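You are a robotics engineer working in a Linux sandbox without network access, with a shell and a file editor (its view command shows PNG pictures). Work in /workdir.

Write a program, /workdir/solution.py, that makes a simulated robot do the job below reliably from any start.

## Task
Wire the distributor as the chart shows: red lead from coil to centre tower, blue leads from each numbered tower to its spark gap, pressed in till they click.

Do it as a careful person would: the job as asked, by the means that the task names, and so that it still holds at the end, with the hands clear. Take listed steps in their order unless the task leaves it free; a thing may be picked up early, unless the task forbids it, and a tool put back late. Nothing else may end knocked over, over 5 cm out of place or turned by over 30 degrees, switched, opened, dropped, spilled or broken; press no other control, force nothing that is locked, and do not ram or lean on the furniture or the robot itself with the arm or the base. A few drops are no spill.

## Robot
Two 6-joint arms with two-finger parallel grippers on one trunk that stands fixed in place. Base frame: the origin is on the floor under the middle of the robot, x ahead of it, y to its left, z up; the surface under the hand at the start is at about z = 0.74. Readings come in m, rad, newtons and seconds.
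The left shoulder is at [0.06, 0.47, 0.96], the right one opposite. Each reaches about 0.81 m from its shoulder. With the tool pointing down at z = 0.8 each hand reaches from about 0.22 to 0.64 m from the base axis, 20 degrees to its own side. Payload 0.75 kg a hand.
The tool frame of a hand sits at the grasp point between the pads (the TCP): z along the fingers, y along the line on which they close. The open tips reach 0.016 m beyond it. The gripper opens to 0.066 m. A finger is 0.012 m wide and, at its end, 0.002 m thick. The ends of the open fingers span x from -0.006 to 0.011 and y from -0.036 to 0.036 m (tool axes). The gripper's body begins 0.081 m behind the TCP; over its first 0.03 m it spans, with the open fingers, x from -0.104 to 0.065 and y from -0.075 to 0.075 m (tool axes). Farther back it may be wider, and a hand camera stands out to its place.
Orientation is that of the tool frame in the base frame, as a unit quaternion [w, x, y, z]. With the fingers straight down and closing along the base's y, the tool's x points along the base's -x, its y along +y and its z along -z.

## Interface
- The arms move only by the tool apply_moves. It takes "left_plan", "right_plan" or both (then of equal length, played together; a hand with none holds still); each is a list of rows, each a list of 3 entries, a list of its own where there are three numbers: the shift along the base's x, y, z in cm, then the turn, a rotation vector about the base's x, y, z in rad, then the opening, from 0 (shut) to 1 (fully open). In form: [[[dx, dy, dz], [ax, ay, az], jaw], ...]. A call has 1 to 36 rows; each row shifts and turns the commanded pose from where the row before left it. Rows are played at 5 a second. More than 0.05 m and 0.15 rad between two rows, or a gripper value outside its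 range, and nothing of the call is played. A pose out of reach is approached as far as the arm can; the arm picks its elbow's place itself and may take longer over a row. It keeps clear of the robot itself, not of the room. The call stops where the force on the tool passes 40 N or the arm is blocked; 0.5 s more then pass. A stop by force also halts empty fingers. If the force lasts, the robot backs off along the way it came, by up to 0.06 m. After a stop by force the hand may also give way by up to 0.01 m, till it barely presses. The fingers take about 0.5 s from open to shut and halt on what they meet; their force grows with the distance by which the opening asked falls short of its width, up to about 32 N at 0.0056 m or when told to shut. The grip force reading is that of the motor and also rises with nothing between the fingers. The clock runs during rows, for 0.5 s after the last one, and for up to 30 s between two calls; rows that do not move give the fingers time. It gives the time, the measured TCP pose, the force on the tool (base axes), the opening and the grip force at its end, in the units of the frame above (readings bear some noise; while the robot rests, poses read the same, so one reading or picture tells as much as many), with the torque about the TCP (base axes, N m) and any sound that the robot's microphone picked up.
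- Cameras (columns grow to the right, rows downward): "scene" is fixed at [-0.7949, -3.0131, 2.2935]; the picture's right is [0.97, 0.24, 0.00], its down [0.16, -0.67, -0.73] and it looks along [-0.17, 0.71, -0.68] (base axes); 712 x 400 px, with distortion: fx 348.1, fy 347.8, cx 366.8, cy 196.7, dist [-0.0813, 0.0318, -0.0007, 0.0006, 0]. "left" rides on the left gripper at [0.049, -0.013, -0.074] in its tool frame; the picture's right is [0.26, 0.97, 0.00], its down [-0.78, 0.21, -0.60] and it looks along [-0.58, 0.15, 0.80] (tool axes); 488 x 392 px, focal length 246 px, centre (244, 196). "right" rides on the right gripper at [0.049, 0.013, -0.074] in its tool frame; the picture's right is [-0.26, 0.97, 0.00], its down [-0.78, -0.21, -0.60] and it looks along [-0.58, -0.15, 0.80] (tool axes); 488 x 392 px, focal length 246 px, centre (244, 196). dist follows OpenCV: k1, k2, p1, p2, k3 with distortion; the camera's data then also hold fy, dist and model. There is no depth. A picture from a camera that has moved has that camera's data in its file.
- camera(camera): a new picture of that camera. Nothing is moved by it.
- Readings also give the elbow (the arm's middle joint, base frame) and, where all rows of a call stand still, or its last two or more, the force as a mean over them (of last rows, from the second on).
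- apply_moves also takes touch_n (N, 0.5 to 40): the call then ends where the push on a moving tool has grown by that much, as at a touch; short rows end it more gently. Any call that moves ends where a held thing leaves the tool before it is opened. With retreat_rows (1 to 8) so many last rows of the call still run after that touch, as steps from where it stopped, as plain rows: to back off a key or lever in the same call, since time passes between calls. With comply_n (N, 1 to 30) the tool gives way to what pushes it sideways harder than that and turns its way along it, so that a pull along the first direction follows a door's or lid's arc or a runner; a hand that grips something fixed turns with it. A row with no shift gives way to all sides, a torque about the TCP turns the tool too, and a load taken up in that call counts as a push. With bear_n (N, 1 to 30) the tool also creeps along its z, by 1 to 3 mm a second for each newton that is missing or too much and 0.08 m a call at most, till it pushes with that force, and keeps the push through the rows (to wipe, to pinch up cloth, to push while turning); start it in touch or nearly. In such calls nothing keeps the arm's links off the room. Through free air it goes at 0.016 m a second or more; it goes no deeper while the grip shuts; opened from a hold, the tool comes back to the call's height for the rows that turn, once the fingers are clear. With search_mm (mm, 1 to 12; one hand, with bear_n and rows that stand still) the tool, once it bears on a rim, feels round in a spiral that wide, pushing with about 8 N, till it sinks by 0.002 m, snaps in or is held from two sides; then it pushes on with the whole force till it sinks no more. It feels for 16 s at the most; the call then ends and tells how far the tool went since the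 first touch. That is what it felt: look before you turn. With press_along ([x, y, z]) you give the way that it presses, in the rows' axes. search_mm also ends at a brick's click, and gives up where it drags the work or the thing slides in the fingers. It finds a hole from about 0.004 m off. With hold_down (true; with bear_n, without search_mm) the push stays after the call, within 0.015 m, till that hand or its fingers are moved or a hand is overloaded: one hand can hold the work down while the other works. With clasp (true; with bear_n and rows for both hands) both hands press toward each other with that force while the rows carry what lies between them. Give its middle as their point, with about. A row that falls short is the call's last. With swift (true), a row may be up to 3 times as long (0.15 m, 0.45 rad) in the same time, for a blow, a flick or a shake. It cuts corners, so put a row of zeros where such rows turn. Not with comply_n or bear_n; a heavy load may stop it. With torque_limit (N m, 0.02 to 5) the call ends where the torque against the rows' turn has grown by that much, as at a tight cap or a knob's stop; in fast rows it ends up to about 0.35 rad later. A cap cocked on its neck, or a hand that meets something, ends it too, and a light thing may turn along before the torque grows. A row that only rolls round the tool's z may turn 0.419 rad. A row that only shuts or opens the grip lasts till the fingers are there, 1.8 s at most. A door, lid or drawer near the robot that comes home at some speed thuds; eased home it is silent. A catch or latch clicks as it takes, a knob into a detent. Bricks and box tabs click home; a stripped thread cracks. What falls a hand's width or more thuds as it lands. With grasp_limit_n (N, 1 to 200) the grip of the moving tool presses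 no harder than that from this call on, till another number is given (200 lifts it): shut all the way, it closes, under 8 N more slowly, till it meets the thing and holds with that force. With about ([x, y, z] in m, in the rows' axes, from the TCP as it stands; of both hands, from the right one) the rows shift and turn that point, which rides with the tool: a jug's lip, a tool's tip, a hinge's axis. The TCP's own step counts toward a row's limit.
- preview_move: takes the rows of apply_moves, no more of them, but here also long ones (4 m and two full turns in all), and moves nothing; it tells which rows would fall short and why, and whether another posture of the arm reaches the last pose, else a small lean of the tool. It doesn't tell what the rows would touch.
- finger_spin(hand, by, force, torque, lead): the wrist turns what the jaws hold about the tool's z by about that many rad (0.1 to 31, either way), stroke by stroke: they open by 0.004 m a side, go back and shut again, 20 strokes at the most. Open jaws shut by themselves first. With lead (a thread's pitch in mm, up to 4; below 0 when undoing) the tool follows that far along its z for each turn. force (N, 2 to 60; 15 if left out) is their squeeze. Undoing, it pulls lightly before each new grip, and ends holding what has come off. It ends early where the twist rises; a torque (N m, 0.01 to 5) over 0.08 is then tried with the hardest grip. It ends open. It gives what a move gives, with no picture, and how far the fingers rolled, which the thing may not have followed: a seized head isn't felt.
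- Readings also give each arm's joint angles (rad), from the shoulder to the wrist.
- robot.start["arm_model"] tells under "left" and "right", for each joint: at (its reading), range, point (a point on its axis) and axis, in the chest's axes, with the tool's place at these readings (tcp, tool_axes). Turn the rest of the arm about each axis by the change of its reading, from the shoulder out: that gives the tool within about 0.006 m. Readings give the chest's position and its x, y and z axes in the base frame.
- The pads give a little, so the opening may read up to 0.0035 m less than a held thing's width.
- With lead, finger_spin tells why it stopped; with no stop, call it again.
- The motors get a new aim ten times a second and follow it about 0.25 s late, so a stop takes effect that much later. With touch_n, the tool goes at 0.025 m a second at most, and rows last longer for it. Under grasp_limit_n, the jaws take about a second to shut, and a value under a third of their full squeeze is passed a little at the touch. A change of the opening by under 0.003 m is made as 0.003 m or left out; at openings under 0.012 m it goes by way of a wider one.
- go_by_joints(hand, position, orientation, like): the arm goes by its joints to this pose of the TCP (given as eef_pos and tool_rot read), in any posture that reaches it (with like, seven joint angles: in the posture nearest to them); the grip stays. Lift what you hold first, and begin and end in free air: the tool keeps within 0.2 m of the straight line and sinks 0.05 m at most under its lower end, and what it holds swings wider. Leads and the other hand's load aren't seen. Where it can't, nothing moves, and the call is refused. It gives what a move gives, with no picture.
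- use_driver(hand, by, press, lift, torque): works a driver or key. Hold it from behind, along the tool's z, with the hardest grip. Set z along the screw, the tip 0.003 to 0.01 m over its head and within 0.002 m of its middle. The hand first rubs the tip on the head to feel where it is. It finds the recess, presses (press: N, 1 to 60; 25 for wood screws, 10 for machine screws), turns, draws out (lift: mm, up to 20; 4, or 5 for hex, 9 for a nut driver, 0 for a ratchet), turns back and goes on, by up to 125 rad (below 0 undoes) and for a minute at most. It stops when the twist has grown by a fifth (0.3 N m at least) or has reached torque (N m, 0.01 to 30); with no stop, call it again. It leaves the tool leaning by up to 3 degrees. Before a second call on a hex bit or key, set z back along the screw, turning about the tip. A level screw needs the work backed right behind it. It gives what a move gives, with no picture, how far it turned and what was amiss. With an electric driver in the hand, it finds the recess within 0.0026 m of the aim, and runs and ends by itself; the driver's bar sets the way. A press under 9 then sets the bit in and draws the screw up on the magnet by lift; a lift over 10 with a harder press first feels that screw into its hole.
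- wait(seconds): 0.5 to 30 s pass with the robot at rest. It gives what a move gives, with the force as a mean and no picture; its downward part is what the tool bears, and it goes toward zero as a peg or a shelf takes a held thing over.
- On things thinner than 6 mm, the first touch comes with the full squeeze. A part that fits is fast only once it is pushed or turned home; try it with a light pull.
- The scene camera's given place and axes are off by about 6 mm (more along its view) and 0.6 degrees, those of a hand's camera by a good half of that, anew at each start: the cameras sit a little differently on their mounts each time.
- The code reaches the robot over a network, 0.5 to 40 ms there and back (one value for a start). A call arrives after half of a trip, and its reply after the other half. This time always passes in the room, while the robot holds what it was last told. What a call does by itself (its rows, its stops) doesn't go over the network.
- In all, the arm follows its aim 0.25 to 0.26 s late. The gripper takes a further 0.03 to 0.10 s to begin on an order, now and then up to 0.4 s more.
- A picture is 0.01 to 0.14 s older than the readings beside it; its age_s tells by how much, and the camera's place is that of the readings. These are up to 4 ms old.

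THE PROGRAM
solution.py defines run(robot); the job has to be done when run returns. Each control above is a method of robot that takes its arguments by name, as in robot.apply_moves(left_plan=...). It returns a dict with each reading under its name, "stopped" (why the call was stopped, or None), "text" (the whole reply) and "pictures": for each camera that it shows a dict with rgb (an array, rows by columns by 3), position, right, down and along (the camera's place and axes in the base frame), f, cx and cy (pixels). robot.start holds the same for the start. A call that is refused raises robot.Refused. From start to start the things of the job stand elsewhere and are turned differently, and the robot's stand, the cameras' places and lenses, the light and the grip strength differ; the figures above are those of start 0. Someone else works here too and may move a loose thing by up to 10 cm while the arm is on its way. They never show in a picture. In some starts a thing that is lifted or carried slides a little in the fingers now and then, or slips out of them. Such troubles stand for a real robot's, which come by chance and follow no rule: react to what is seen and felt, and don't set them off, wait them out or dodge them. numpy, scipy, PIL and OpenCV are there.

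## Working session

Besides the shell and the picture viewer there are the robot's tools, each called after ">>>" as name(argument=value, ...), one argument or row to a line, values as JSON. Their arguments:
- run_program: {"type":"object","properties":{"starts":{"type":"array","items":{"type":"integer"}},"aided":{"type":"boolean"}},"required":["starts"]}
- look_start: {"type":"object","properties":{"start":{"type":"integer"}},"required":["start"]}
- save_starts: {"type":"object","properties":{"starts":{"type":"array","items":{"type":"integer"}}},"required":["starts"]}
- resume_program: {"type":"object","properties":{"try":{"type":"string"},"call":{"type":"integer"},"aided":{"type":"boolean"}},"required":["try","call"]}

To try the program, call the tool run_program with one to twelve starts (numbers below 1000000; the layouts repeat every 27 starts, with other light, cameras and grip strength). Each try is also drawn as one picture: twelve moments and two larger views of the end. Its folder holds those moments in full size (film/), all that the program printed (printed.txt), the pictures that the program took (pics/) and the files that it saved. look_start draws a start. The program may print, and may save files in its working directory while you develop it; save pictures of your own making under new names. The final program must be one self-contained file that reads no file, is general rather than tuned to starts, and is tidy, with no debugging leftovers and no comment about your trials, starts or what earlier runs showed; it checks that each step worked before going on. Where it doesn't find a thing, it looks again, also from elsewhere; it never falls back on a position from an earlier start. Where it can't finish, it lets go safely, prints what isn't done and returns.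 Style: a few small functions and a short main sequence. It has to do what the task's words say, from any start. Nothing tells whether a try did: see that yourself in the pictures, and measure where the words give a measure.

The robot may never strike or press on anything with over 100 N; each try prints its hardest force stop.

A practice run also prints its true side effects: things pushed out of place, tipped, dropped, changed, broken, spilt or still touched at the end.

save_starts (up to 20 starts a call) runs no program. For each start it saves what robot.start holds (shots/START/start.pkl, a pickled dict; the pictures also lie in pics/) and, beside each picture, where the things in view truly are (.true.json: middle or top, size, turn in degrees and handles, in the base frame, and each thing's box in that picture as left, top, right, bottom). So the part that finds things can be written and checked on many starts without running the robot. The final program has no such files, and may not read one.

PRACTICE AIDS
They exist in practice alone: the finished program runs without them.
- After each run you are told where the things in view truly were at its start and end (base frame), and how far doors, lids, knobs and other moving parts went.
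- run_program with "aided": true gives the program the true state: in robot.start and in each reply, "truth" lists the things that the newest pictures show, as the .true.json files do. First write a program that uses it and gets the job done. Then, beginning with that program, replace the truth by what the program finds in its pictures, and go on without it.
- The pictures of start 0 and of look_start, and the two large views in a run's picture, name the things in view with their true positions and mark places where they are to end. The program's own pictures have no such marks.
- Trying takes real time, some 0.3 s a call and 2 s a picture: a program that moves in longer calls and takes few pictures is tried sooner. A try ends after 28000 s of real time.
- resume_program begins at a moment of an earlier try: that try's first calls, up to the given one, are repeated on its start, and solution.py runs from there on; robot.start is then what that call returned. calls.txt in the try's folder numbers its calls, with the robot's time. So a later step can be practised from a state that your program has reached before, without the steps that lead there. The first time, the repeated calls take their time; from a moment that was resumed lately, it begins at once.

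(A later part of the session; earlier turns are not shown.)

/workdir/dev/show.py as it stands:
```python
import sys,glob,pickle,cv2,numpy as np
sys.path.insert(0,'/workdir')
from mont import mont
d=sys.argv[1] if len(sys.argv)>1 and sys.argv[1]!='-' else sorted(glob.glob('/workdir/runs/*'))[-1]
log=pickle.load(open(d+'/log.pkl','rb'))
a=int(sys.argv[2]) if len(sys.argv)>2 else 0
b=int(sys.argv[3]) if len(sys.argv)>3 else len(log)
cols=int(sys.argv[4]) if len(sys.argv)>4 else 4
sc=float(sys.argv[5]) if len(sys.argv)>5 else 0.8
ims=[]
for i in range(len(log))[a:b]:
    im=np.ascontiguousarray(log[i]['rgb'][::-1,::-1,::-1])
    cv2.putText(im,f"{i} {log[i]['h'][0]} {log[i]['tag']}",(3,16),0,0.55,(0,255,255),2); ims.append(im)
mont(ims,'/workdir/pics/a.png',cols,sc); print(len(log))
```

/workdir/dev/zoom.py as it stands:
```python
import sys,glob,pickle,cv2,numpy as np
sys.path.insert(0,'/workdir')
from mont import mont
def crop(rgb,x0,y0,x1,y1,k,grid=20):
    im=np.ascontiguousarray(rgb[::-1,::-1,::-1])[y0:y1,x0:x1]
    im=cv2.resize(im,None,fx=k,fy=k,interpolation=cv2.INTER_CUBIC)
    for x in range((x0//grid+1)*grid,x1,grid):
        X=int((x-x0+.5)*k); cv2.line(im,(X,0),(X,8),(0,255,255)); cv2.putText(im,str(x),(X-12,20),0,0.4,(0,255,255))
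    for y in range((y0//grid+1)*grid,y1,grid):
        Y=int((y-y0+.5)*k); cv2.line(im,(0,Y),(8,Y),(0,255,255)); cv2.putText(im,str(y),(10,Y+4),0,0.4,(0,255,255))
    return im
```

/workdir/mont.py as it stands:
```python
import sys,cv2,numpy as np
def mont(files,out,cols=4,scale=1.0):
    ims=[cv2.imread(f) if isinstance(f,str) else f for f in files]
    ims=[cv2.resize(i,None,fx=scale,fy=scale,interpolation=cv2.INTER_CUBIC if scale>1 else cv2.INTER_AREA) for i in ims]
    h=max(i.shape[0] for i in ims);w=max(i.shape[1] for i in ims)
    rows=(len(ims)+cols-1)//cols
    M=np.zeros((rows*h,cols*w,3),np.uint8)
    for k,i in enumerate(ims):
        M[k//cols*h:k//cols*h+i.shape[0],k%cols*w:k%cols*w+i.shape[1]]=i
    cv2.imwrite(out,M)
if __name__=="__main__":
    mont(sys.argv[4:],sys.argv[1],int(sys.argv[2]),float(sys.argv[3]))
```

View /workdir/pics/a.png

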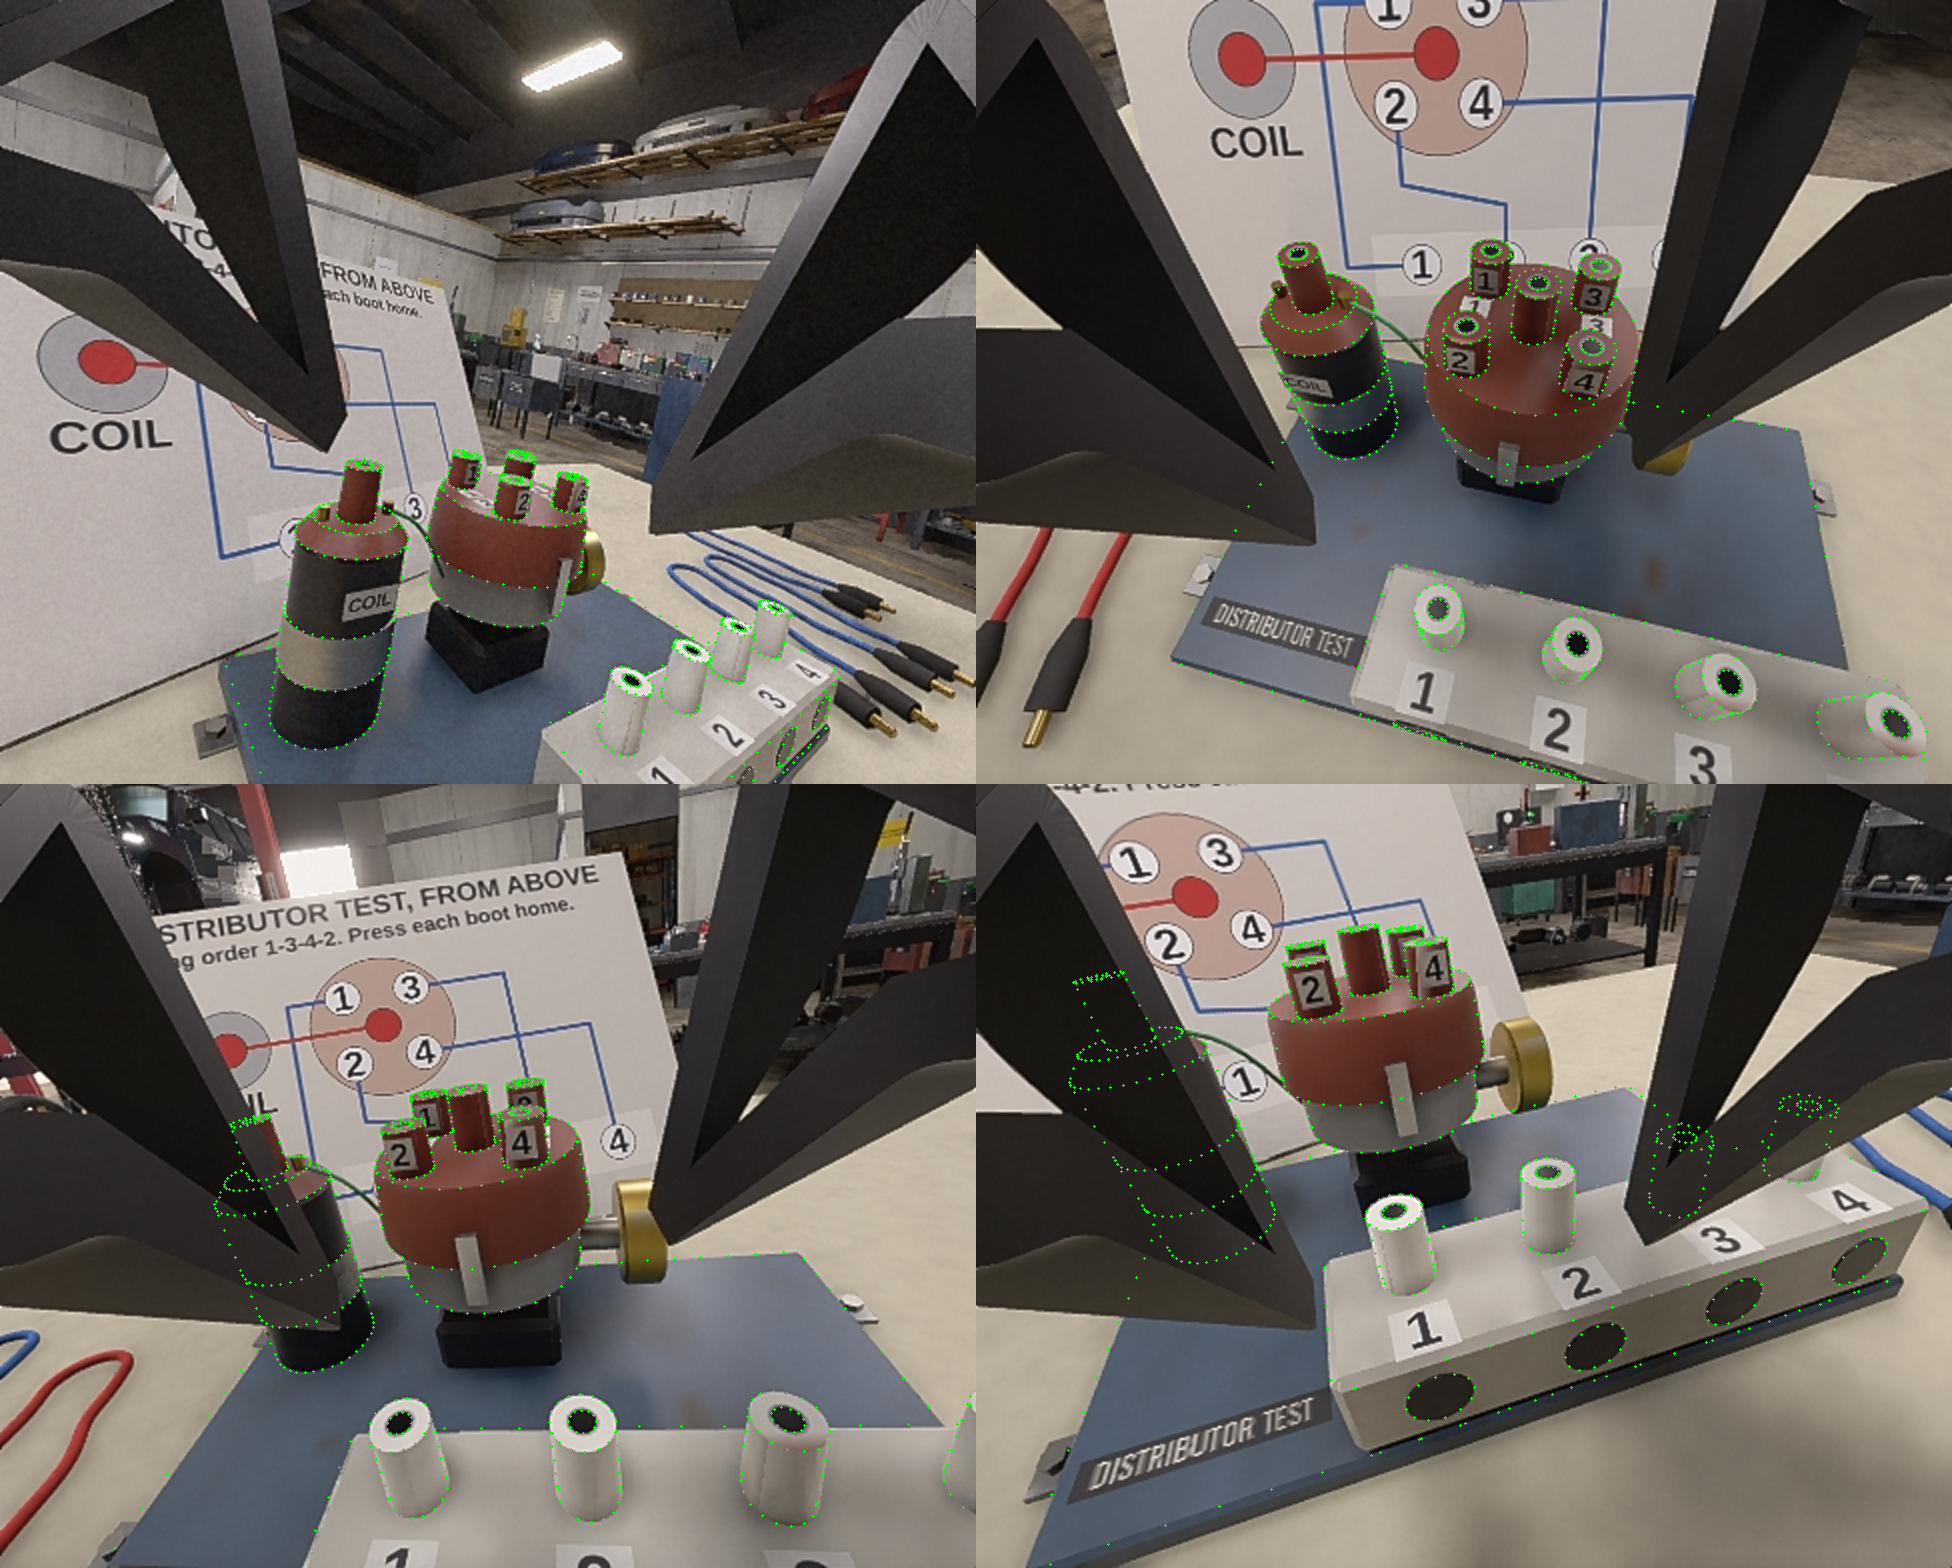

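```bash
mkdir -p /workdir/src && cd /workdir && cat > src/a_head.py <<'EOF'
"""Wires the distributor test board: coil to centre tower, and each numbered tower to its spark gap.

The arms' readings are too coarse for a 7 mm hole, so every fine move is measured in the picture of the
hand that makes it: outline models of the board and of a boot are fitted to the picture's edges.
Lengths are in metres unless a table says mm.
"""
import cv2
import numpy as np
from scipy.optimize import least_squares
from scipy.spatial.transform import Rotation

MM = 0.001
DEG = np.pi / 180
TABLE = 0.74
EX, EY, EZ = np.eye(3)


class Trouble(Exception):
    """A step did not work."""


# ---------------------------------------------------------------- geometry

def turn(vector):
    return cv2.Rodrigues(np.asarray(vector, float))[0]


def turn_of(matrix):
    return Rotation.from_matrix(matrix).as_rotvec()


def unit(v):
    return v / np.linalg.norm(v, axis=-1, keepdims=True)


def level(angle):
    return np.array([np.cos(angle), np.sin(angle), 0.0])


def bearing(v):
    return np.arctan2(v[1], v[0])


def wrap(angle):
    return (angle + np.pi) % (2 * np.pi) - np.pi


def tool_axes(heading, pitch):
    """Fingers straight down at pitch 0; they point along the heading as the pitch grows."""
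    return turn(EZ * heading) @ turn(-EY * pitch) @ np.diag([-1.0, 1.0, -1.0])

EOF
cat > src/b_view.py <<'EOF'

# ---------------------------------------------------------------- pictures

class View:
    """A picture with its camera's place (eye) and axes (columns: right, down, along)."""

    def __init__(self, picture):
        self.rgb = picture["rgb"].astype(np.float32) / 255
        self.lab = cv2.GaussianBlur(cv2.cvtColor(self.rgb, cv2.COLOR_RGB2Lab), (0, 0), 0.8)
        self.size = np.array(self.rgb.shape[1::-1])
        self.f = picture["f"]
        self.centre = np.array([picture["cx"], picture["cy"]]) - 0.5
        self.eye = np.array(picture["position"], float)
        self.axes = Rotation.from_matrix(np.array([picture[k] for k in ("right", "down", "along")]).T).as_matrix()
        self.edge_maps = None

    def project(self, points):
        q = (points - self.eye) @ self.axes
        return self.f * q[..., :2] / np.maximum(q[..., 2:], 1e-3) + self.centre

    def ray(self, pixel):
        return unit(self.axes @ np.append((pixel - self.centre) / self.f, 1))

    def outline(self, points, tangents):
        """Pixels and edge normals of outline points, and which of them lie in the picture."""
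        pixels = self.project(points)
        along = unit(self.project(points + 1e-4 * tangents) - pixels + 1e-9)
        return pixels, along[:, ::-1] * [-1, 1], ((pixels > 4) & (pixels < self.size - 5)).all(axis=1)

    def nearest_edges(self, pixels, normals, reach):
        """Looks along each normal for an edge; gives its place and a weight."""
        steps = np.arange(-reach - 1, reach + 1.1, 0.5)
        line = pixels[:, None] + steps[:, None] * normals[:, None]
        colours = sum(sample(self.lab, line + k * normals[:, None, ::-1] * [-1, 1]) for k in (-1, 0, 1)) / 3
        slope = np.linalg.norm(colours[:, 2:] - colours[:, :-2], axis=2)
        before, at, after, steps = slope[:, :-2], slope[:, 1:-1], slope[:, 2:], steps[2:-2]
        merit = np.where((at > before) & (at >= after), np.minimum(at, 12) * np.exp(-(steps / reach) ** 2), 0)
        best = np.arange(len(pixels)), merit.argmax(axis=1)
        offset = steps[best[1]] + 0.25 * (before - after)[best] / np.minimum((before - 2 * at + after)[best], -1e-6)
        weight = np.clip((at[best] - 1.2) / 5, 0, 1) * (merit[best] > 0)
        return pixels + np.clip(offset, -reach, reach)[:, None] * normals, weight

    def best_shift(self, pixels, normals, reach):
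        """The shift in pixels that lays an outline best on edges of its own direction, and its score."""
        if self.edge_maps is None:
            gx, gy = cv2.Sobel(self.lab, -1, 1, 0) / 8, cv2.Sobel(self.lab, -1, 0, 1) / 8
            slopes = [np.linalg.norm(gx * np.cos(a) + gy * np.sin(a), axis=2) for a in np.arange(8) * np.pi / 8]
            self.edge_maps = [np.pad(cv2.GaussianBlur((on - off) / (on + off + 4), (0, 0), 1.2), 64)
                              for on, off in zip(slopes, slopes[4:] + slopes[:4])]
        kinds = np.round(np.arctan2(normals[:, 1], normals[:, 0]) * 8 / np.pi).astype(int) % 8
        side = 2 * reach + 1
        score = np.zeros((side, side), np.float32)
        for (u, v), kind in zip(np.round(pixels).astype(int) + 64 - reach, kinds):
            score += self.edge_maps[kind][v:v + side, u:u + side]
        v, u = np.unravel_index(score.argmax(), score.shape)
        return np.array([u, v]) - reach, float(score.max())


def sample(image, pixels):
    pixels = pixels.astype(np.float32)
    return cv2.remap(image, pixels[..., 0], pixels[..., 1], cv2.INTER_LINEAR, borderMode=cv2.BORDER_REPLICATE)


def circle(centre, radius, count, u=EX, v=EY):
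    """Points and tangents."""
    a = np.linspace(0, 2 * np.pi, count, endpoint=False)[:, None]
    return centre + radius * (np.cos(a) * u + np.sin(a) * v), np.cos(a) * v - np.sin(a) * u


def segment(a, b, count):
    """Points and tangents."""
    return a + (np.arange(count)[:, None] + 0.5) / count * (b - a), np.tile(unit(b - a), (count, 1))


def flanks(eye, foot, axis, length, r0, r1, count):
    """The two silhouette lines of a cone's frustum."""
    height = (eye - foot) @ axis
    across = eye - foot - height * axis
    c = np.clip((r0 + (r1 - r0) * height / length) / np.linalg.norm(across), -1, 1)
    u, v = c * unit(across), np.sqrt(1 - c * c) * np.cross(axis, unit(across))
    return [segment(foot + r0 * w, foot + length * axis + r1 * w, count) for w in (u + v, u - v)]


def joined(parts):
    return np.vstack([p for p, _ in parts]), np.vstack([t for _, t in parts])

EOF
cat > src/c_board.py <<'EOF'

# ---------------------------------------------------------------- the board

# In mm from the middle of the plate's underside; x runs from the spark gaps to the distributor.
SOCKETS = {"coil": (48.5, 118, 145), "centre tower": (48.5, 13, 148),
           "tower 1": (72.5, 37, 142), "tower 2": (24.5, 37, 142),
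           "tower 3": (72.5, -11, 142), "tower 4": (24.5, -11, 142),
           **{f"gap {n}": (-63.7, 81 - 53 * n, 79) for n in (1, 2, 3, 4)}}
POST_FEET = {"coil": 118, "gap": 49.6, "tower": 122, "centre": 122}
POSTS = [(x, y, POST_FEET[name.split()[0]], z, 9.3, 9) for name, (x, y, z) in SOCKETS.items()]
BODIES = [(48.5, 13, 88.5, 122, 50, 46.3), (48.5, 13, 61, 88.5, 43.7, 43.7),
          (48.5, 118, 14, 109, 27.6, 27.6), (48.5, 118, 109, 118, 27.6, 20.4)]
ROUND_PARTS = np.array(POSTS + BODIES) * MM                      # x, y, foot, top, radius at foot and top
BOXES = np.array([[(-101.6, -159.6, 0), (104.4, 156.3, 14)], [(-101.5, -157.8, 14), (-42.2, 57.4, 49.6)]]) * MM


def fixed_board_edges():
    parts = []
    for x, y, z0, z1, r0, r1 in ROUND_PARTS:
        count = 16 if r0 < 0.02 else 36
        parts += [circle(np.array([x, y, z0]), r0, count), circle(np.array([x, y, z1]), r1, count)]
    for name, top in SOCKETS.items():
        parts.append(circle(np.array(top) * MM, 3.7 * MM, 12))
        if name.startswith("gap"):
            parts.append(circle(np.array([-101.5, top[1], 32.2]) * MM, 10.9 * MM, 12, EY, EZ))
    parts += [circle(np.array([48.5, 118, z]) * MM, 27.6 * MM, 36) for z in (44.2, 70.4)]
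    for (x0, y0, _), (x1, y1, z) in BOXES:
        corners = np.array([[x0, y0, z], [x1, y0, z], [x1, y1, z], [x0, y1, z]])
        parts += [segment(a, b, int(np.linalg.norm(b - a) / 0.008)) for a, b in zip(corners, np.roll(corners, 1, 0))]
    return parts


BOARD_EDGES = fixed_board_edges()


def hidden_by_board(points, eye):
    """Which points the board's own parts hide from the eye (all in the board's frame)."""
    sight = eye - points + 1e-9
    hidden = np.zeros(len(points), bool)
    for x, y, z0, z1, r0, r1 in ROUND_PARTS:
        a, b = (z0 + 3e-4 - points[:, 2]) / sight[:, 2], (z1 - 3e-4 - points[:, 2]) / sight[:, 2]
        first, last = np.maximum(np.minimum(a, b), 0), np.minimum(np.maximum(a, b), 1)
        t = (([x, y] - points[:, :2]) * sight[:, :2]).sum(axis=1) / (sight[:, :2] ** 2).sum(axis=1)
        q = points + np.clip(t, first, last)[:, None] * sight
        radius = r0 + (r1 - r0) * (q[:, 2] - z0) / (z1 - z0)
        hidden |= (first < last) & (np.hypot(q[:, 0] - x, q[:, 1] - y) < radius - 3e-4)
    for low, high in BOXES:
        a, b = (low + 5e-4 - points) / sight, (high - 5e-4 - points) / sight
        hidden |= np.maximum(np.minimum(a, b).max(axis=1), 0) < np.minimum(np.maximum(a, b).min(axis=1), 1)
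    return hidden


class Board:
    def __init__(self, x, y, yaw):
        self.origin, self.yaw, self.axes = np.array([x, y, TABLE]), yaw, turn(EZ * yaw)

    def world(self, points):
        return points @ self.axes.T + self.origin

    def local(self, points):
        return (points - self.origin) @ self.axes

    def socket(self, name):
        return self.world(np.array(SOCKETS[name]) * MM)

    def edges(self, view):
        """The points of the board's edges that the view should show, their pixels and edge normals."""
        eye = self.local(view.eye)
        parts = list(BOARD_EDGES)
        for x, y, z0, z1, r0, r1 in ROUND_PARTS:
            parts += flanks(eye, np.array([x, y, z0]), EZ, z1 - z0, r0, r1, int((z1 - z0) / 0.005) + 2)
        points, tangents = joined(parts)
        pixels, normals, inside = view.outline(self.world(points), tangents @ self.axes.T)
        inside[inside] = ~hidden_by_board(points[inside], eye)
        return self.world(points[inside]), pixels[inside], normals[inside]

    def align(self, view, reaches=(6, 5, 4, 3, 2, 2), sway=0.01, swing=0.04):
        """Corrects the view's camera pose till the board's edges fit; gives how many of them do."""
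        eye0, axes0, agree = view.eye, view.axes, 0
        for reach in reaches:
            points, pixels, normals = self.edges(view)
            if len(points) < 30:
                return 0
            found, weight = view.nearest_edges(pixels, normals, reach)
            for _ in range(4):
                arm = points - view.eye
                depth = arm @ view.axes[:, 2]
                pixels = view.project(points)
                miss = ((found - pixels) * normals).sum(axis=1)
                slope = np.c_[view.f * normals, -((pixels - view.centre) * normals).sum(axis=1)] @ view.axes.T
                slope = -np.c_[slope, np.cross(arm, slope)] / depth[:, None]
                w = weight / (1 + (miss * 4 / reach) ** 2)
                prior = np.repeat([sway, swing], 3) ** -2.0
                drift = np.r_[view.eye - eye0, turn_of(view.axes @ axes0.T)]
                step = np.linalg.solve(slope.T @ (w[:, None] * slope) + np.diag(prior),
                                       slope.T @ (w * miss) - prior * drift)
                view.eye, view.axes = view.eye + step[:3], turn(step[3:]) @ view.axes
            agree = float(weight @ (np.abs(miss) < 0.7))
        return agree


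def search_board(view):
    """Finds the board anywhere before the robot; gives the camera's pose in the board's frame and the fit."""
    guesses = []
    for x in np.arange(0.40, 0.61, 0.05):
        for y in np.arange(-0.20, 0.21, 0.05):
            for yaw in np.arange(-30, 31, 6) * DEG:
                _, pixels, normals = Board(x, y, yaw).edges(view)
                shift, score = view.best_shift(pixels[::2], normals[::2], 22)
                guesses.append((score, x, y, yaw, *shift))
    read, fits = (view.eye, view.axes), []
    for _, x, y, yaw, du, dv in sorted(guesses, reverse=True)[:6]:
        board = Board(x, y, yaw)
        view.axes = view.axes @ turn(np.array([dv, -du, 0]) / view.f)
        agree = board.align(view, (8, 6, 5, 4, 3, 2, 2), 0.03, 0.1)
        fits.append((agree, board.local(view.eye), board.axes.T @ view.axes))
        view.eye, view.axes = read
    return max(fits, key=lambda fit: fit[0])

EOF
cat > dev/t_board.py <<'EOF'
import sys,pickle,time; sys.path[:0]=['/workdir/dev','/workdir']
exec(''.join(open(f'/workdir/src/{n}.py').read() for n in ('a_head','b_view','c_board')))
from mont import mont
np.set_printoptions(precision=3,suppress=True,linewidth=150)
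def job(s):
    d=pickle.load(open(f'shots/{s}/start.pkl','rb')); out=[]
    for h in ('left','right'):
        v=View(d['pictures'][h]); t=time.time(); a,e,R=search_board(v)
        M=v.axes@R.T; yaw=np.arctan2(M[1,0]-M[0,1],M[0,0]+M[1,1]); o=v.eye-turn(EZ*yaw)@e
        out.append((a,e,R,v.eye,yaw,o,turn_of(turn(EZ*yaw)@M.T)/DEG,time.time()-t))
    return out
if __name__=='__main__':
    from multiprocessing import Pool
    cv2.setNumThreads(1)
    R=Pool(2).map(job,range(27)); pickle.dump(R,open('dev/boards.pkl','wb'))
    for s,o in enumerate(R): print(s,*[f"| {a:.0f} {o_} {yaw/DEG:.0f} {err.round(1)[:2]}" for a,e,R_,eye,yaw,o_,err,t in o],round(o[0][-1],1))
EOF
time OMP_NUM_THREADS=1 OPENBLAS_NUM_THREADS=1 python dev/t_board.py
```

```text
0 | 548 [0.446 0.048 0.744] 3 [ 1.  -6.6] | 186 [0.433 0.044 0.748] 0 [3.3 1.5] 3.4
1 | 421 [ 0.434 -0.015  0.745] 0 [ 0.4 -0.4] | 119 [ 0.515 -0.103  0.66 ] -15 [-4.1 15.8] 3.3
2 | 514 [0.374 0.077 0.739] -3 [-1.8  3.2] | 290 [0.391 0.085 0.747] -2 [-0.7 -1.4] 3.4
3 | 491 [ 0.425 -0.069  0.737] -1 [-1.4  1.3] | 380 [ 0.433 -0.067  0.747] -1 [-0.9 -1.5] 3.4
4 | 610 [ 0.482 -0.06   0.741] 2 [1.3 0.4] | 110 [ 0.488 -0.191  0.735] -18 [0.8 0.5] 4.3
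5 | 494 [0.479 0.038 0.745] 0 [ 1.8 -0.9] | 238 [0.48  0.034 0.737] -1 [-2.3 -0.2] 3.1
6 | 561 [0.391 0.091 0.737] 4 [-3.6  1.2] | 122 [ 0.619 -0.13   0.789] 9 [ 2. -4.] 3.3
7 | 491 [0.428 0.068 0.733] -3 [-2.3  4. ] | 202 [0.425 0.101 0.746] 3 [3.6 0.5] 3.4
8 | 704 [0.481 0.127 0.732] -2 [-3.1  2.5] | 176 [0.492 0.142 0.749] -2 [-1.2 -1.7] 3.4
9 | 623 [0.381 0.138 0.744] -3 [ 1.5 -2.3] | 266 [0.377 0.14  0.745] -0 [ 0.8 -0.8] 3.1
10 | 494 [0.442 0.139 0.738] 2 [ 0.9 -2.1] | 142 [0.412 0.097 0.747] 4 [3.1 2.3] 2.2
11 | 674 [0.442 0.091 0.731] 3 [-3.   1.8] | 245 [0.438 0.083 0.752] -0 [ 2.6 -2.6] 2.7
12 | 521 [0.477 0.032 0.735] 2 [0.1 3.5] | 117 [0.515 0.045 0.752] -5 [ 0.7 -5.1] 2.7
13 | 463 [0.385 0.04  0.735] 1 [-0.5 -0.9] | 234 [0.376 0.023 0.739] -2 [2.2 6.4] 2.8
14 | 578 [0.382 0.032 0.741] -4 [-2.6  0.5] | 84 [ 0.571 -0.076  0.716] -24 [-0.5  2.9] 2.8
15 | 458 [0.435 0.093 0.745] 4 [1.1 0.2] | 215 [0.453 0.066 0.746] -4 [ 0.8 -4.9] 2.7
16 | 653 [0.429 0.088 0.743] -2 [ 1. -3.] | 224 [0.43  0.092 0.755] -1 [-0.8 -1.2] 2.6
17 | 591 [ 0.424 -0.021  0.737] -0 [0.4 2. ] | 254 [ 0.451 -0.021  0.744] -4 [ 0.2 -2.4] 3.2
18 | 489 [ 0.376 -0.073  0.736] -5 [-0.9  0.2] | 129 [ 0.479 -0.11   0.686] -17 [-5.6 19.6] 3.6
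19 | 548 [ 0.426 -0.069  0.732] -2 [-0.3  2.7] | 348 [ 0.44  -0.062  0.746] -2 [-1.  -2.1] 3.2
20 | 533 [0.426 0.023 0.732] -3 [0.6 2.6] | 194 [0.449 0.042 0.75 ] -3 [ 2.8 -0.3] 2.8
21 | 508 [ 0.488 -0.06   0.742] 1 [-3.5 -0.2] | 174 [ 0.487 -0.054  0.757] -1 [ 1.4 -0.2] 3.5
22 | 462 [0.487 0.036 0.73 ] 1 [-1.4 -0.1] | 254 [0.48  0.041 0.751] 1 [-0.3 -0.8] 3.8
23 | 561 [ 0.437 -0.014  0.741] -2 [-2.3 -0. ] | 221 [ 0.426 -0.005  0.745] 2 [3.9 1.5] 3.2
24 | 191 [ 0.382 -0.054  0.733] -5 [-0.4  2.4] | 165 [ 0.373 -0.22   0.723] 3 [-6.6  2.8] 3.7
25 | 548 [ 0.472 -0.083  0.739] -6 [-1.   0.3] | 189 [ 0.486 -0.059  0.754] -1 [0.4 0.7] 3.4
26 | 626 [0.386 0.089 0.739] 4 [-1.5  1.8] | 274 [0.387 0.097 0.745] -3 [0.8 4. ] 3.5
real	1m30.151s
user	2m29.586s
sys	0m0.797s
```

```bash
cd /workdir && python - <<'EOF'
import pickle,numpy as np,cv2,sys
sys.path.insert(0,'dev')
from zoom import crop
from mont import mont
log=pickle.load(open('runs/006_start4/log.pkl','rb'))
print([(i,l['h'],l['tag']) for i,l in enumerate(log)])
EOF
python dev/show.py runs/006_start4 0 15 4 0.9
```

```text
[(0, 'left', 'above'), (1, 'left', 'above'), (2, 'right', 'above'), (3, 'left', 'down'), (4, 'right', 'down'), (5, 'left', 'shut'), (6, 'left', 'up'), (7, 'right', 'up'), (8, 'left', 'up'), (9, 'right', 'up'), (10, 'left', 'turned'), (11, 'right', 'turned'), (12, 'left', 'over'), (13, 'right', 'over'), (14, 'left', 'over'), (15, 'right', 'over')]
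16
```

View /workdir/pics/a.png

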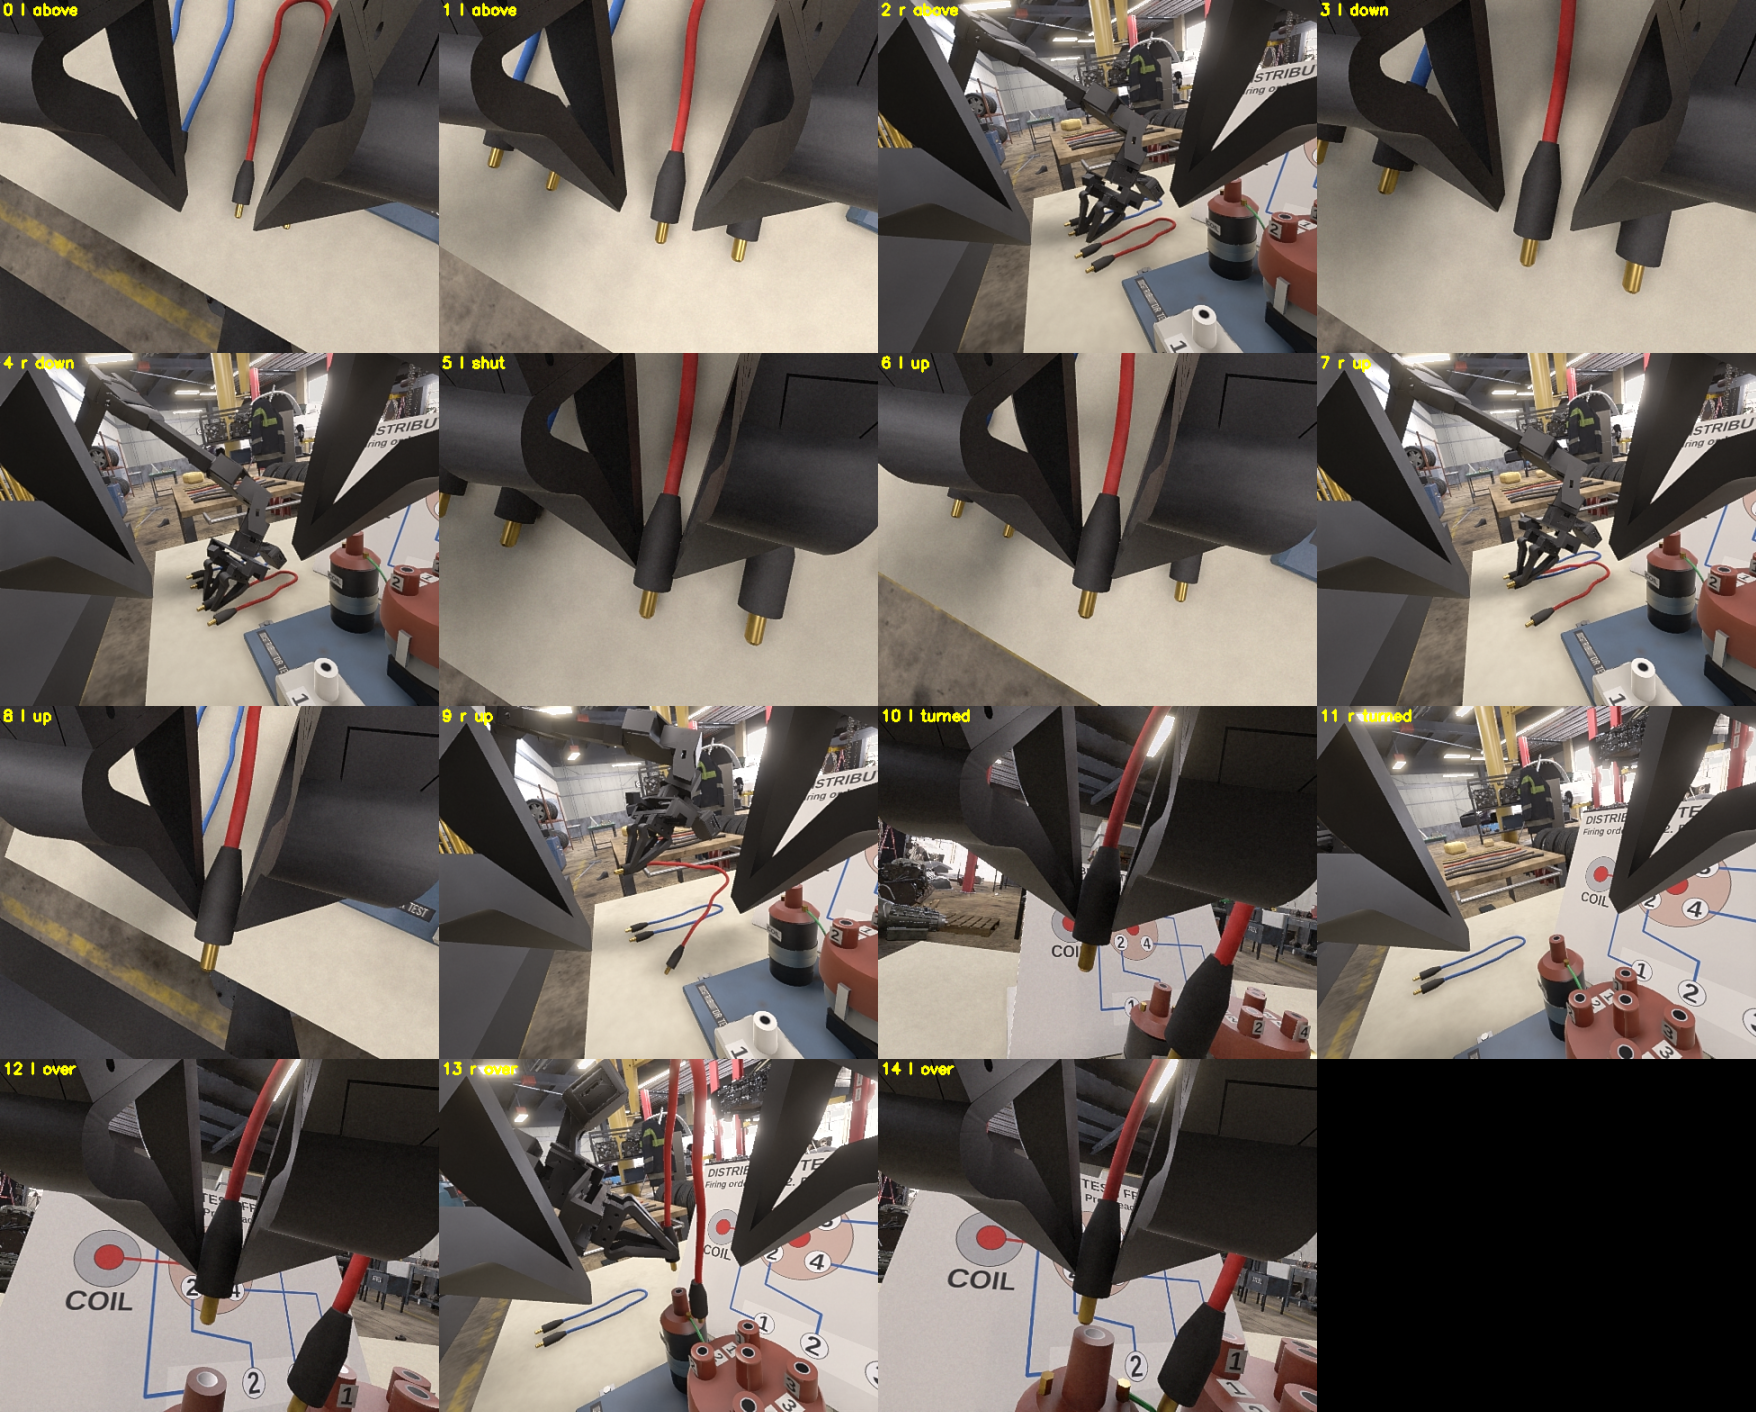

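```bash
cd /workdir && cat > dev/calb.py <<'EOF'
import sys,pickle,time; sys.path[:0]=['/workdir/dev','/workdir']
exec(''.join(open(f'/workdir/src/{n}.py').read() for n in ('a_head','b_view','c_board')))
from mont import mont
from zoom import crop
np.set_printoptions(precision=3,suppress=True,linewidth=150)
log=pickle.load(open('runs/006_start4/log.pkl','rb')); l2=pickle.load(open('runs/011_start4/log.pkl','rb'))
mont([crop(log[3]['rgb'],200,140,300,310,5,10),crop(log[5]['rgb'],190,140,290,310,5,10),crop(log[12]['rgb'],310,222,410,392,5,10),crop(log[3]['rgb'],310,170,410,340,5,10)],'pics/a.png',4,1)
EOF
python dev/calb.py
```

```text
(no output)
```

View /workdir/pics/a.png

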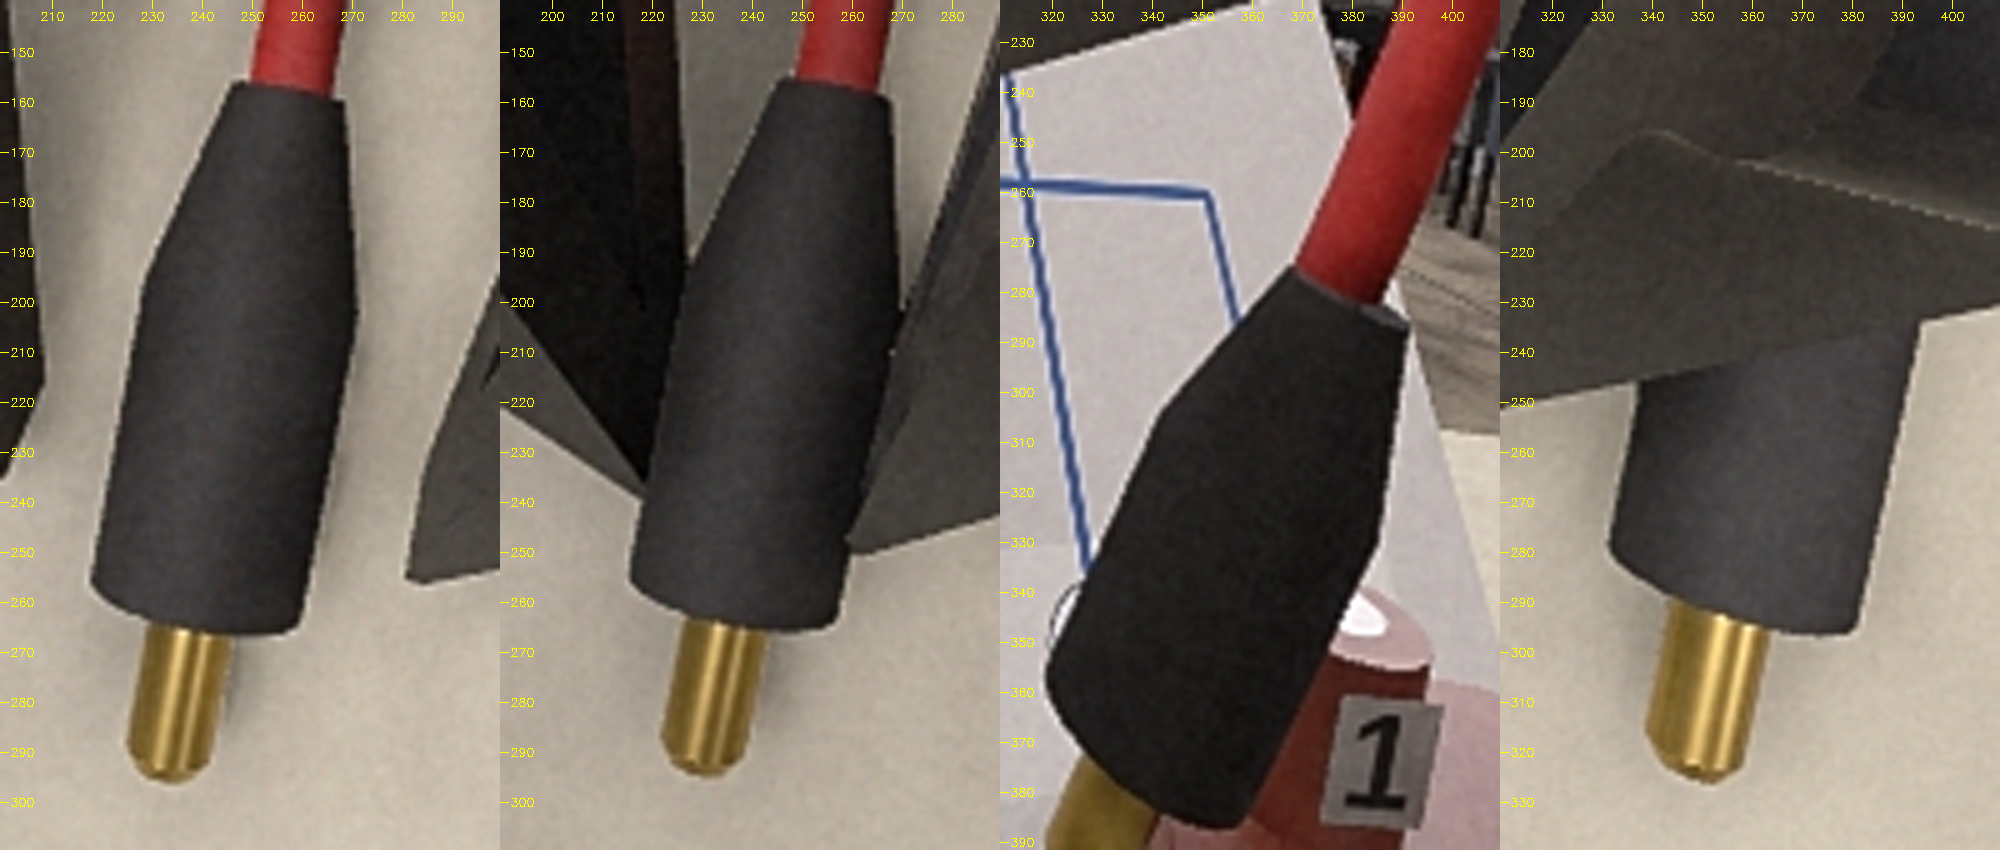

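```bash
cd /workdir && cat > src/d_boot.py <<'EOF'

# ---------------------------------------------------------------- the boots

# Distance from the pin's tip and radius, in mm: chamfer, pin, body, cone.
BOOT = np.array([(0, 2.0), (1.8, 3.2), (14, 3.2), (14, 8), (38, 8), (54, 4.2)]) * MM
PIN = 14 * MM
# Spots (along, across) that should be black, brass, cable and clear of black.
BLACK_SPOTS = np.array([(s, t) for s in (19, 25, 31, 37) for t in (-5, 0, 5)] + [(43, -3), (43, 3), (49, 0)]) * MM
BRASS_SPOTS = np.array([(s, t) for s in (3, 6, 9) for t in (-1.5, 1.5)]) * MM
CABLE_SPOTS = np.array([(58, 0), (61, 0), (64, 0)]) * MM
CLEAR_SPOTS = np.array([(s, t) for s in (3, 8) for t in (-7, 7)] + [(52, -8), (52, 8), (58, -7), (58, 7)]) * MM


def ramp(x, low, high):
    return np.clip((x - low) / (high - low), 0, 1)


def colour_maps(view):
    """How black, brass, red and blue each pixel is."""
    r, g, b = cv2.GaussianBlur(view.rgb, (0, 0), 0.8).transpose(2, 0, 1)
    top = np.maximum(np.maximum(r, g), b)
    light = np.percentile(top, 92)
    scale = top + 0.04
    black = ramp(top / light, 0.62, 0.42) * ramp((top - np.minimum(np.minimum(r, g), b)) / light, 0.16, 0.08)
    brass = ramp((g - b) / scale, 0.14, 0.30) * ramp((r - g) / scale, 0.42, 0.30) * ramp((r - g) / scale, -0.04, 0.03)
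    red = ramp((r - g) / scale, 0.25, 0.50)
    blue = ramp((b - r) / scale, 0.20, 0.45)
    return np.dstack([black, brass, red, blue])


def boot_scores(view, maps, tips, axes):
    """For each guess, how much it looks like a boot, and how red and how blue its cable is."""
    across = unit(np.cross(axes, tips - view.eye))

    def mean(spots):
        points = tips[:, None] + spots[:, :1] * axes[:, None] + spots[:, 1:] * across[:, None]
        return sample(maps, view.project(points)).mean(axis=1)

    cable = mean(CABLE_SPOTS)[:, 2:]
    score = (mean(BLACK_SPOTS)[:, 0] * (0.2 + 0.8 * mean(BRASS_SPOTS)[:, 1]) * (0.7 + 0.3 * cable.max(axis=1))
             * (1 - 0.4 * mean(CLEAR_SPOTS)[:, 0]))
    return score, cable


class Boot:
    """A boot by its pin's tip and its axis, which points from the tip to the cable."""

    def __init__(self, tip, axis, colour=None):
        self.tip, self.axis, self.colour = tip, unit(axis), colour

    def at(self, distance):
        return self.tip + distance * self.axis

    def edges(self, eye):
        parts = []
        for (s0, r0), (s1, r1), count in zip(BOOT[[0, 1, 3, 4]], BOOT[[1, 2, 4, 5]], (1, 6, 9, 7)):
            parts += flanks(eye, self.at(s0), self.axis, s1 - s0, r0, r1, count)
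        across = unit(np.cross(self.axis, eye - self.tip))
        near = np.cross(across, self.axis)
        for (s, r), count in zip(BOOT[[0, 3, 5]], (4, 9, 5)):
            side = 1 if s > PIN or (eye - self.at(s)) @ self.axis > 0 else -1
            a = np.linspace(-1, 1, count)[:, None]
            parts.append((self.at(s) + r * (side * np.cos(a) * near + np.sin(a) * across),
                          np.cos(a) * across - side * np.sin(a) * near))
        return joined(parts)

    def moved(self, step):
        middle, axis = self.at(0.027) + step[:3], turn(step[3:]) @ self.axis
        return Boot(middle - 0.027 * axis, axis, self.colour)

    def fitted(self, views, belief, reaches=(5, 4, 3, 2, 2)):
        """Fits the outline to the views' edges; belief(boot) gives what else is known, in standard deviations."""
        boot = self
        for reach in reaches:
            marks = []
            for view in views:
                points, tangents = boot.edges(view.eye)
                pixels, normals, inside = view.outline(points, tangents)
                found, weight = view.nearest_edges(pixels, normals, reach)
                marks.append((view, points - boot.at(0.027), found, normals, weight * inside))

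            def misses(step):
                middle, spin = boot.at(0.027) + step[:3], turn(step[3:])
                return np.concatenate([((view.project(middle + arms @ spin.T) - found) * normals).sum(axis=1)
                                       for view, arms, found, normals, _ in marks])

            def costs(step):
                miss = misses(step)
                return np.r_[np.sqrt(weights) * miss / (1 + (miss * 4 / reach) ** 2) ** 0.4,
                             belief(boot.moved(step)), step[3:]]

            weights = np.concatenate([mark[-1] for mark in marks])
            step = least_squares(costs, np.zeros(6), x_scale=[1e-3] * 3 + [0.03] * 3, max_nfev=8).x
            agree = float(weights @ (np.abs(misses(step)) < 0.8)) / len(weights)
            boot = boot.moved(step)
        boot.agree = agree
        return boot


def best_boots(view, middles, axes, least=0.3):
    """The boots that the view shows, out of all pairs of these middles and axes, best first."""
    maps = colour_maps(view)
    pixels = view.project(middles)
    middles = middles[((pixels > 0) & (pixels < view.size)).all(axis=1)]
    middles = middles[maps[..., 0][tuple(view.project(middles).astype(int).T[::-1])] > 0.5]
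    guesses = []
    for axis in axes:
        for part in np.array_split(middles, len(middles) // 20000 + 1) if len(middles) else []:
            score, cable = boot_scores(view, maps, part - 0.027 * axis, np.tile(axis, (len(part), 1)))
            guesses += [(score[i], part[i], axis, cable[i]) for i in np.flatnonzero(score > least)]
    boots = []
    for score, middle, axis, (red, blue) in sorted(guesses, key=lambda guess: -guess[0]):
        boot = Boot(middle - 0.027 * axis, axis, "red" if red > blue else "blue")
        boot.score = score
        if all(np.linalg.norm(view.ray(view.project(boot.at(s))) - unit(other.at(s) - view.eye))
               > 0.011 / np.linalg.norm(middle - view.eye) for other in boots for s in (0.007, 0.027)):
            boots.append(boot)
    return boots


def grid(centre, *steps):
    """Points around a centre; each further argument is a step vector and how many steps to go either way."""
    points = centre[None]
    for vector, count in steps:
        points = (points[:, None] + np.arange(-count, count + 1)[:, None] * vector).reshape(-1, 3)
    return points

EOF
cat > dev/lib.py <<'EOF'
import sys,pickle,time,glob,json; sys.path[:0]=['/workdir/dev','/workdir']
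exec(''.join(open(f).read() for f in sorted(glob.glob('/workdir/src/[a-y]_*.py'))))
from mont import mont
np.set_printoptions(precision=3,suppress=True,linewidth=170)
def canvas(v,k=1,tag=''):
    im=cv2.resize(np.ascontiguousarray((v.rgb*255).astype(np.uint8)[::-1,::-1,::-1]),None,fx=k,fy=k,interpolation=cv2.INTER_CUBIC)
    cv2.putText(im,tag,(3,16),0,0.55,(0,255,255),2); return im
def pix(im,v,P):
    k=im.shape[1]/488; return [(int((487.5-u)*k),int((391.5-w)*k)) for u,w in np.clip(v.project(np.atleast_2d(P)),-2000,2000)]
def dots(im,v,P,c=(0,255,0)):
    for u,w in pix(im,v,P):
        if im.shape[1]>600: cv2.circle(im,(u,w),1,c,-1)
        elif 0<=u<im.shape[1] and 0<=w<im.shape[0]: im[w,u]=c
def mark(im,v,b,text=''):
    a,c=pix(im,v,[b.tip,b.at(.054)]); cv2.line(im,a,c,(0,255,0) if b.colour=='blue' else (255,0,255),1); cv2.circle(im,a,3,(0,255,255)); cv2.putText(im,text,(a[0]-10,a[1]+14),0,0.4,(0,0,255))
EOF
cat > dev/calb.py <<'EOF'
from lib import *
log=pickle.load(open('runs/006_start4/log.pkl','rb'))
V=[View(log[i]) for i in (0,1,3,5)]; B=[]
for v in V:
    t=time.time(); bs=best_boots(v,grid(np.array([.349,.186,.748]),(EX*.002,15),(EY*.002,15),(EZ*.004,2)),[level(a) for a in np.arange(-30,60,5)*DEG]); print([(b.tip,round(b.score,2),b.colour) for b in bs],time.time()-t)
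    t=time.time(); b=bs[0].fitted([v],lambda b:[b.axis[2]/.03]); B.append(b); print(b.tip,b.axis,b.agree,time.time()-t)
B0=BOOT.copy()
def setp(x):
    BOOT[:]=B0; BOOT[0,1]+=x[0]; BOOT[1,0]+=x[1]; BOOT[1:3,1]+=x[2]; BOOT[2:4,0]+=x[3]; BOOT[4,0]+=x[4]; BOOT[5,1]+=x[5]
x=np.zeros(6+24)
for it in range(4):
    M=[]
    setp(x*MM)
    for j,(v,b) in enumerate(zip(V,B)):
        P,T=b.moved(x[6+6*j:12+6*j]*[MM,MM,MM,.02,.02,.02]).edges(v.eye); px,n,ins=v.outline(P,T); M.append((*v.nearest_edges(px,n,2),n))
    def res(x):
        setp(x*MM); return np.r_[np.concatenate([w*((v.project(b.moved(x[6+6*j:12+6*j]*[MM,MM,MM,.02,.02,.02]).edges(v.eye)[0])-f)*n).sum(1) for j,(v,b,(f,w,n)) in enumerate(zip(V,B,M))]),x*.1]
    x=least_squares(res,x,loss='soft_l1',f_scale=.3,diff_step=None).x; print(x[:6],np.abs(res(x)).mean())
print(BOOT/MM)
for j,b in enumerate(B): b=b.moved(x[6+6*j:12+6*j]*[MM,MM,MM,.02,.02,.02]); B[j]=b; l=log[(0,1,3,5)[j]]; print(b.tip,b.axis,l['R'].T@(b.tip-l['p']),l['R'].T@b.axis)
ims=[]
for v,b in zip(V,B):
    im=canvas(v,4); dots(im,v,b.edges(v.eye)[0]); ims.append(im[560:1240,760:1200])
mont(ims,'pics/a.png',4,1)
EOF
python dev/calb.py
```

```text
[(array([0.325, 0.177, 0.74 ]), np.float32(0.95), 'red')] 0.11260437965393066
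[0.324 0.176 0.75 ] [0.958 0.286 0.002] 0.9375 0.0282590389251709
[(array([0.321, 0.175, 0.744]), np.float32(1.0), 'red'), (array([0.342, 0.135, 0.756]), np.float32(0.45), 'blue')] 0.11600732803344727
[0.325 0.175 0.749] [0.959 0.282 0.009] 0.8953648805618286 0.027081727981567383
[(array([0.321, 0.175, 0.744]), np.float32(1.0), 'red'), (array([0.344, 0.135, 0.756]), np.float32(0.38), 'blue')] 0.12867045402526855
[0.324 0.175 0.749] [0.96  0.281 0.012] 0.8915333151817322 0.02602362632751465
[(array([0.325, 0.177, 0.752]), np.float32(0.95), 'red')] 0.18320226669311523
[0.324 0.176 0.749] [0.966 0.259 0.012] 0.7818899154663086 0.024875164031982422
[-0.373 -0.299  0.031  1.314  0.12  -0.271] 0.16062791136666635
[-1.234 -0.285  0.024  1.775  0.473 -0.139] 0.16188723600154706
[-1.7   -0.133  0.02   1.792  0.428 -0.117] 0.1495866479023732
[-2.152  0.087  0.012  1.837  0.529 -0.119] 0.14786346126030547
[[ 0.    -0.152]
 [ 1.887  3.212]
 [15.837  3.212]
 [15.837  8.   ]
 [38.529  8.   ]
 [54.     4.081]]
[0.324 0.176 0.751] [0.952 0.28  0.122] [-0.042 -0.006  0.111] [-0.716  0.01  -0.698]
[0.324 0.175 0.749] [0.956 0.272 0.107] [ 0.005 -0.003  0.051] [-0.714  0.015 -0.7  ]
[0.323 0.175 0.749] [0.959 0.27  0.086] [ 0.025 -0.002  0.026] [-0.731  0.011 -0.682]
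[0.323 0.176 0.749] [0.965 0.25  0.08 ] [ 0.025 -0.001  0.026] [-0.736 -0.008 -0.677]
```

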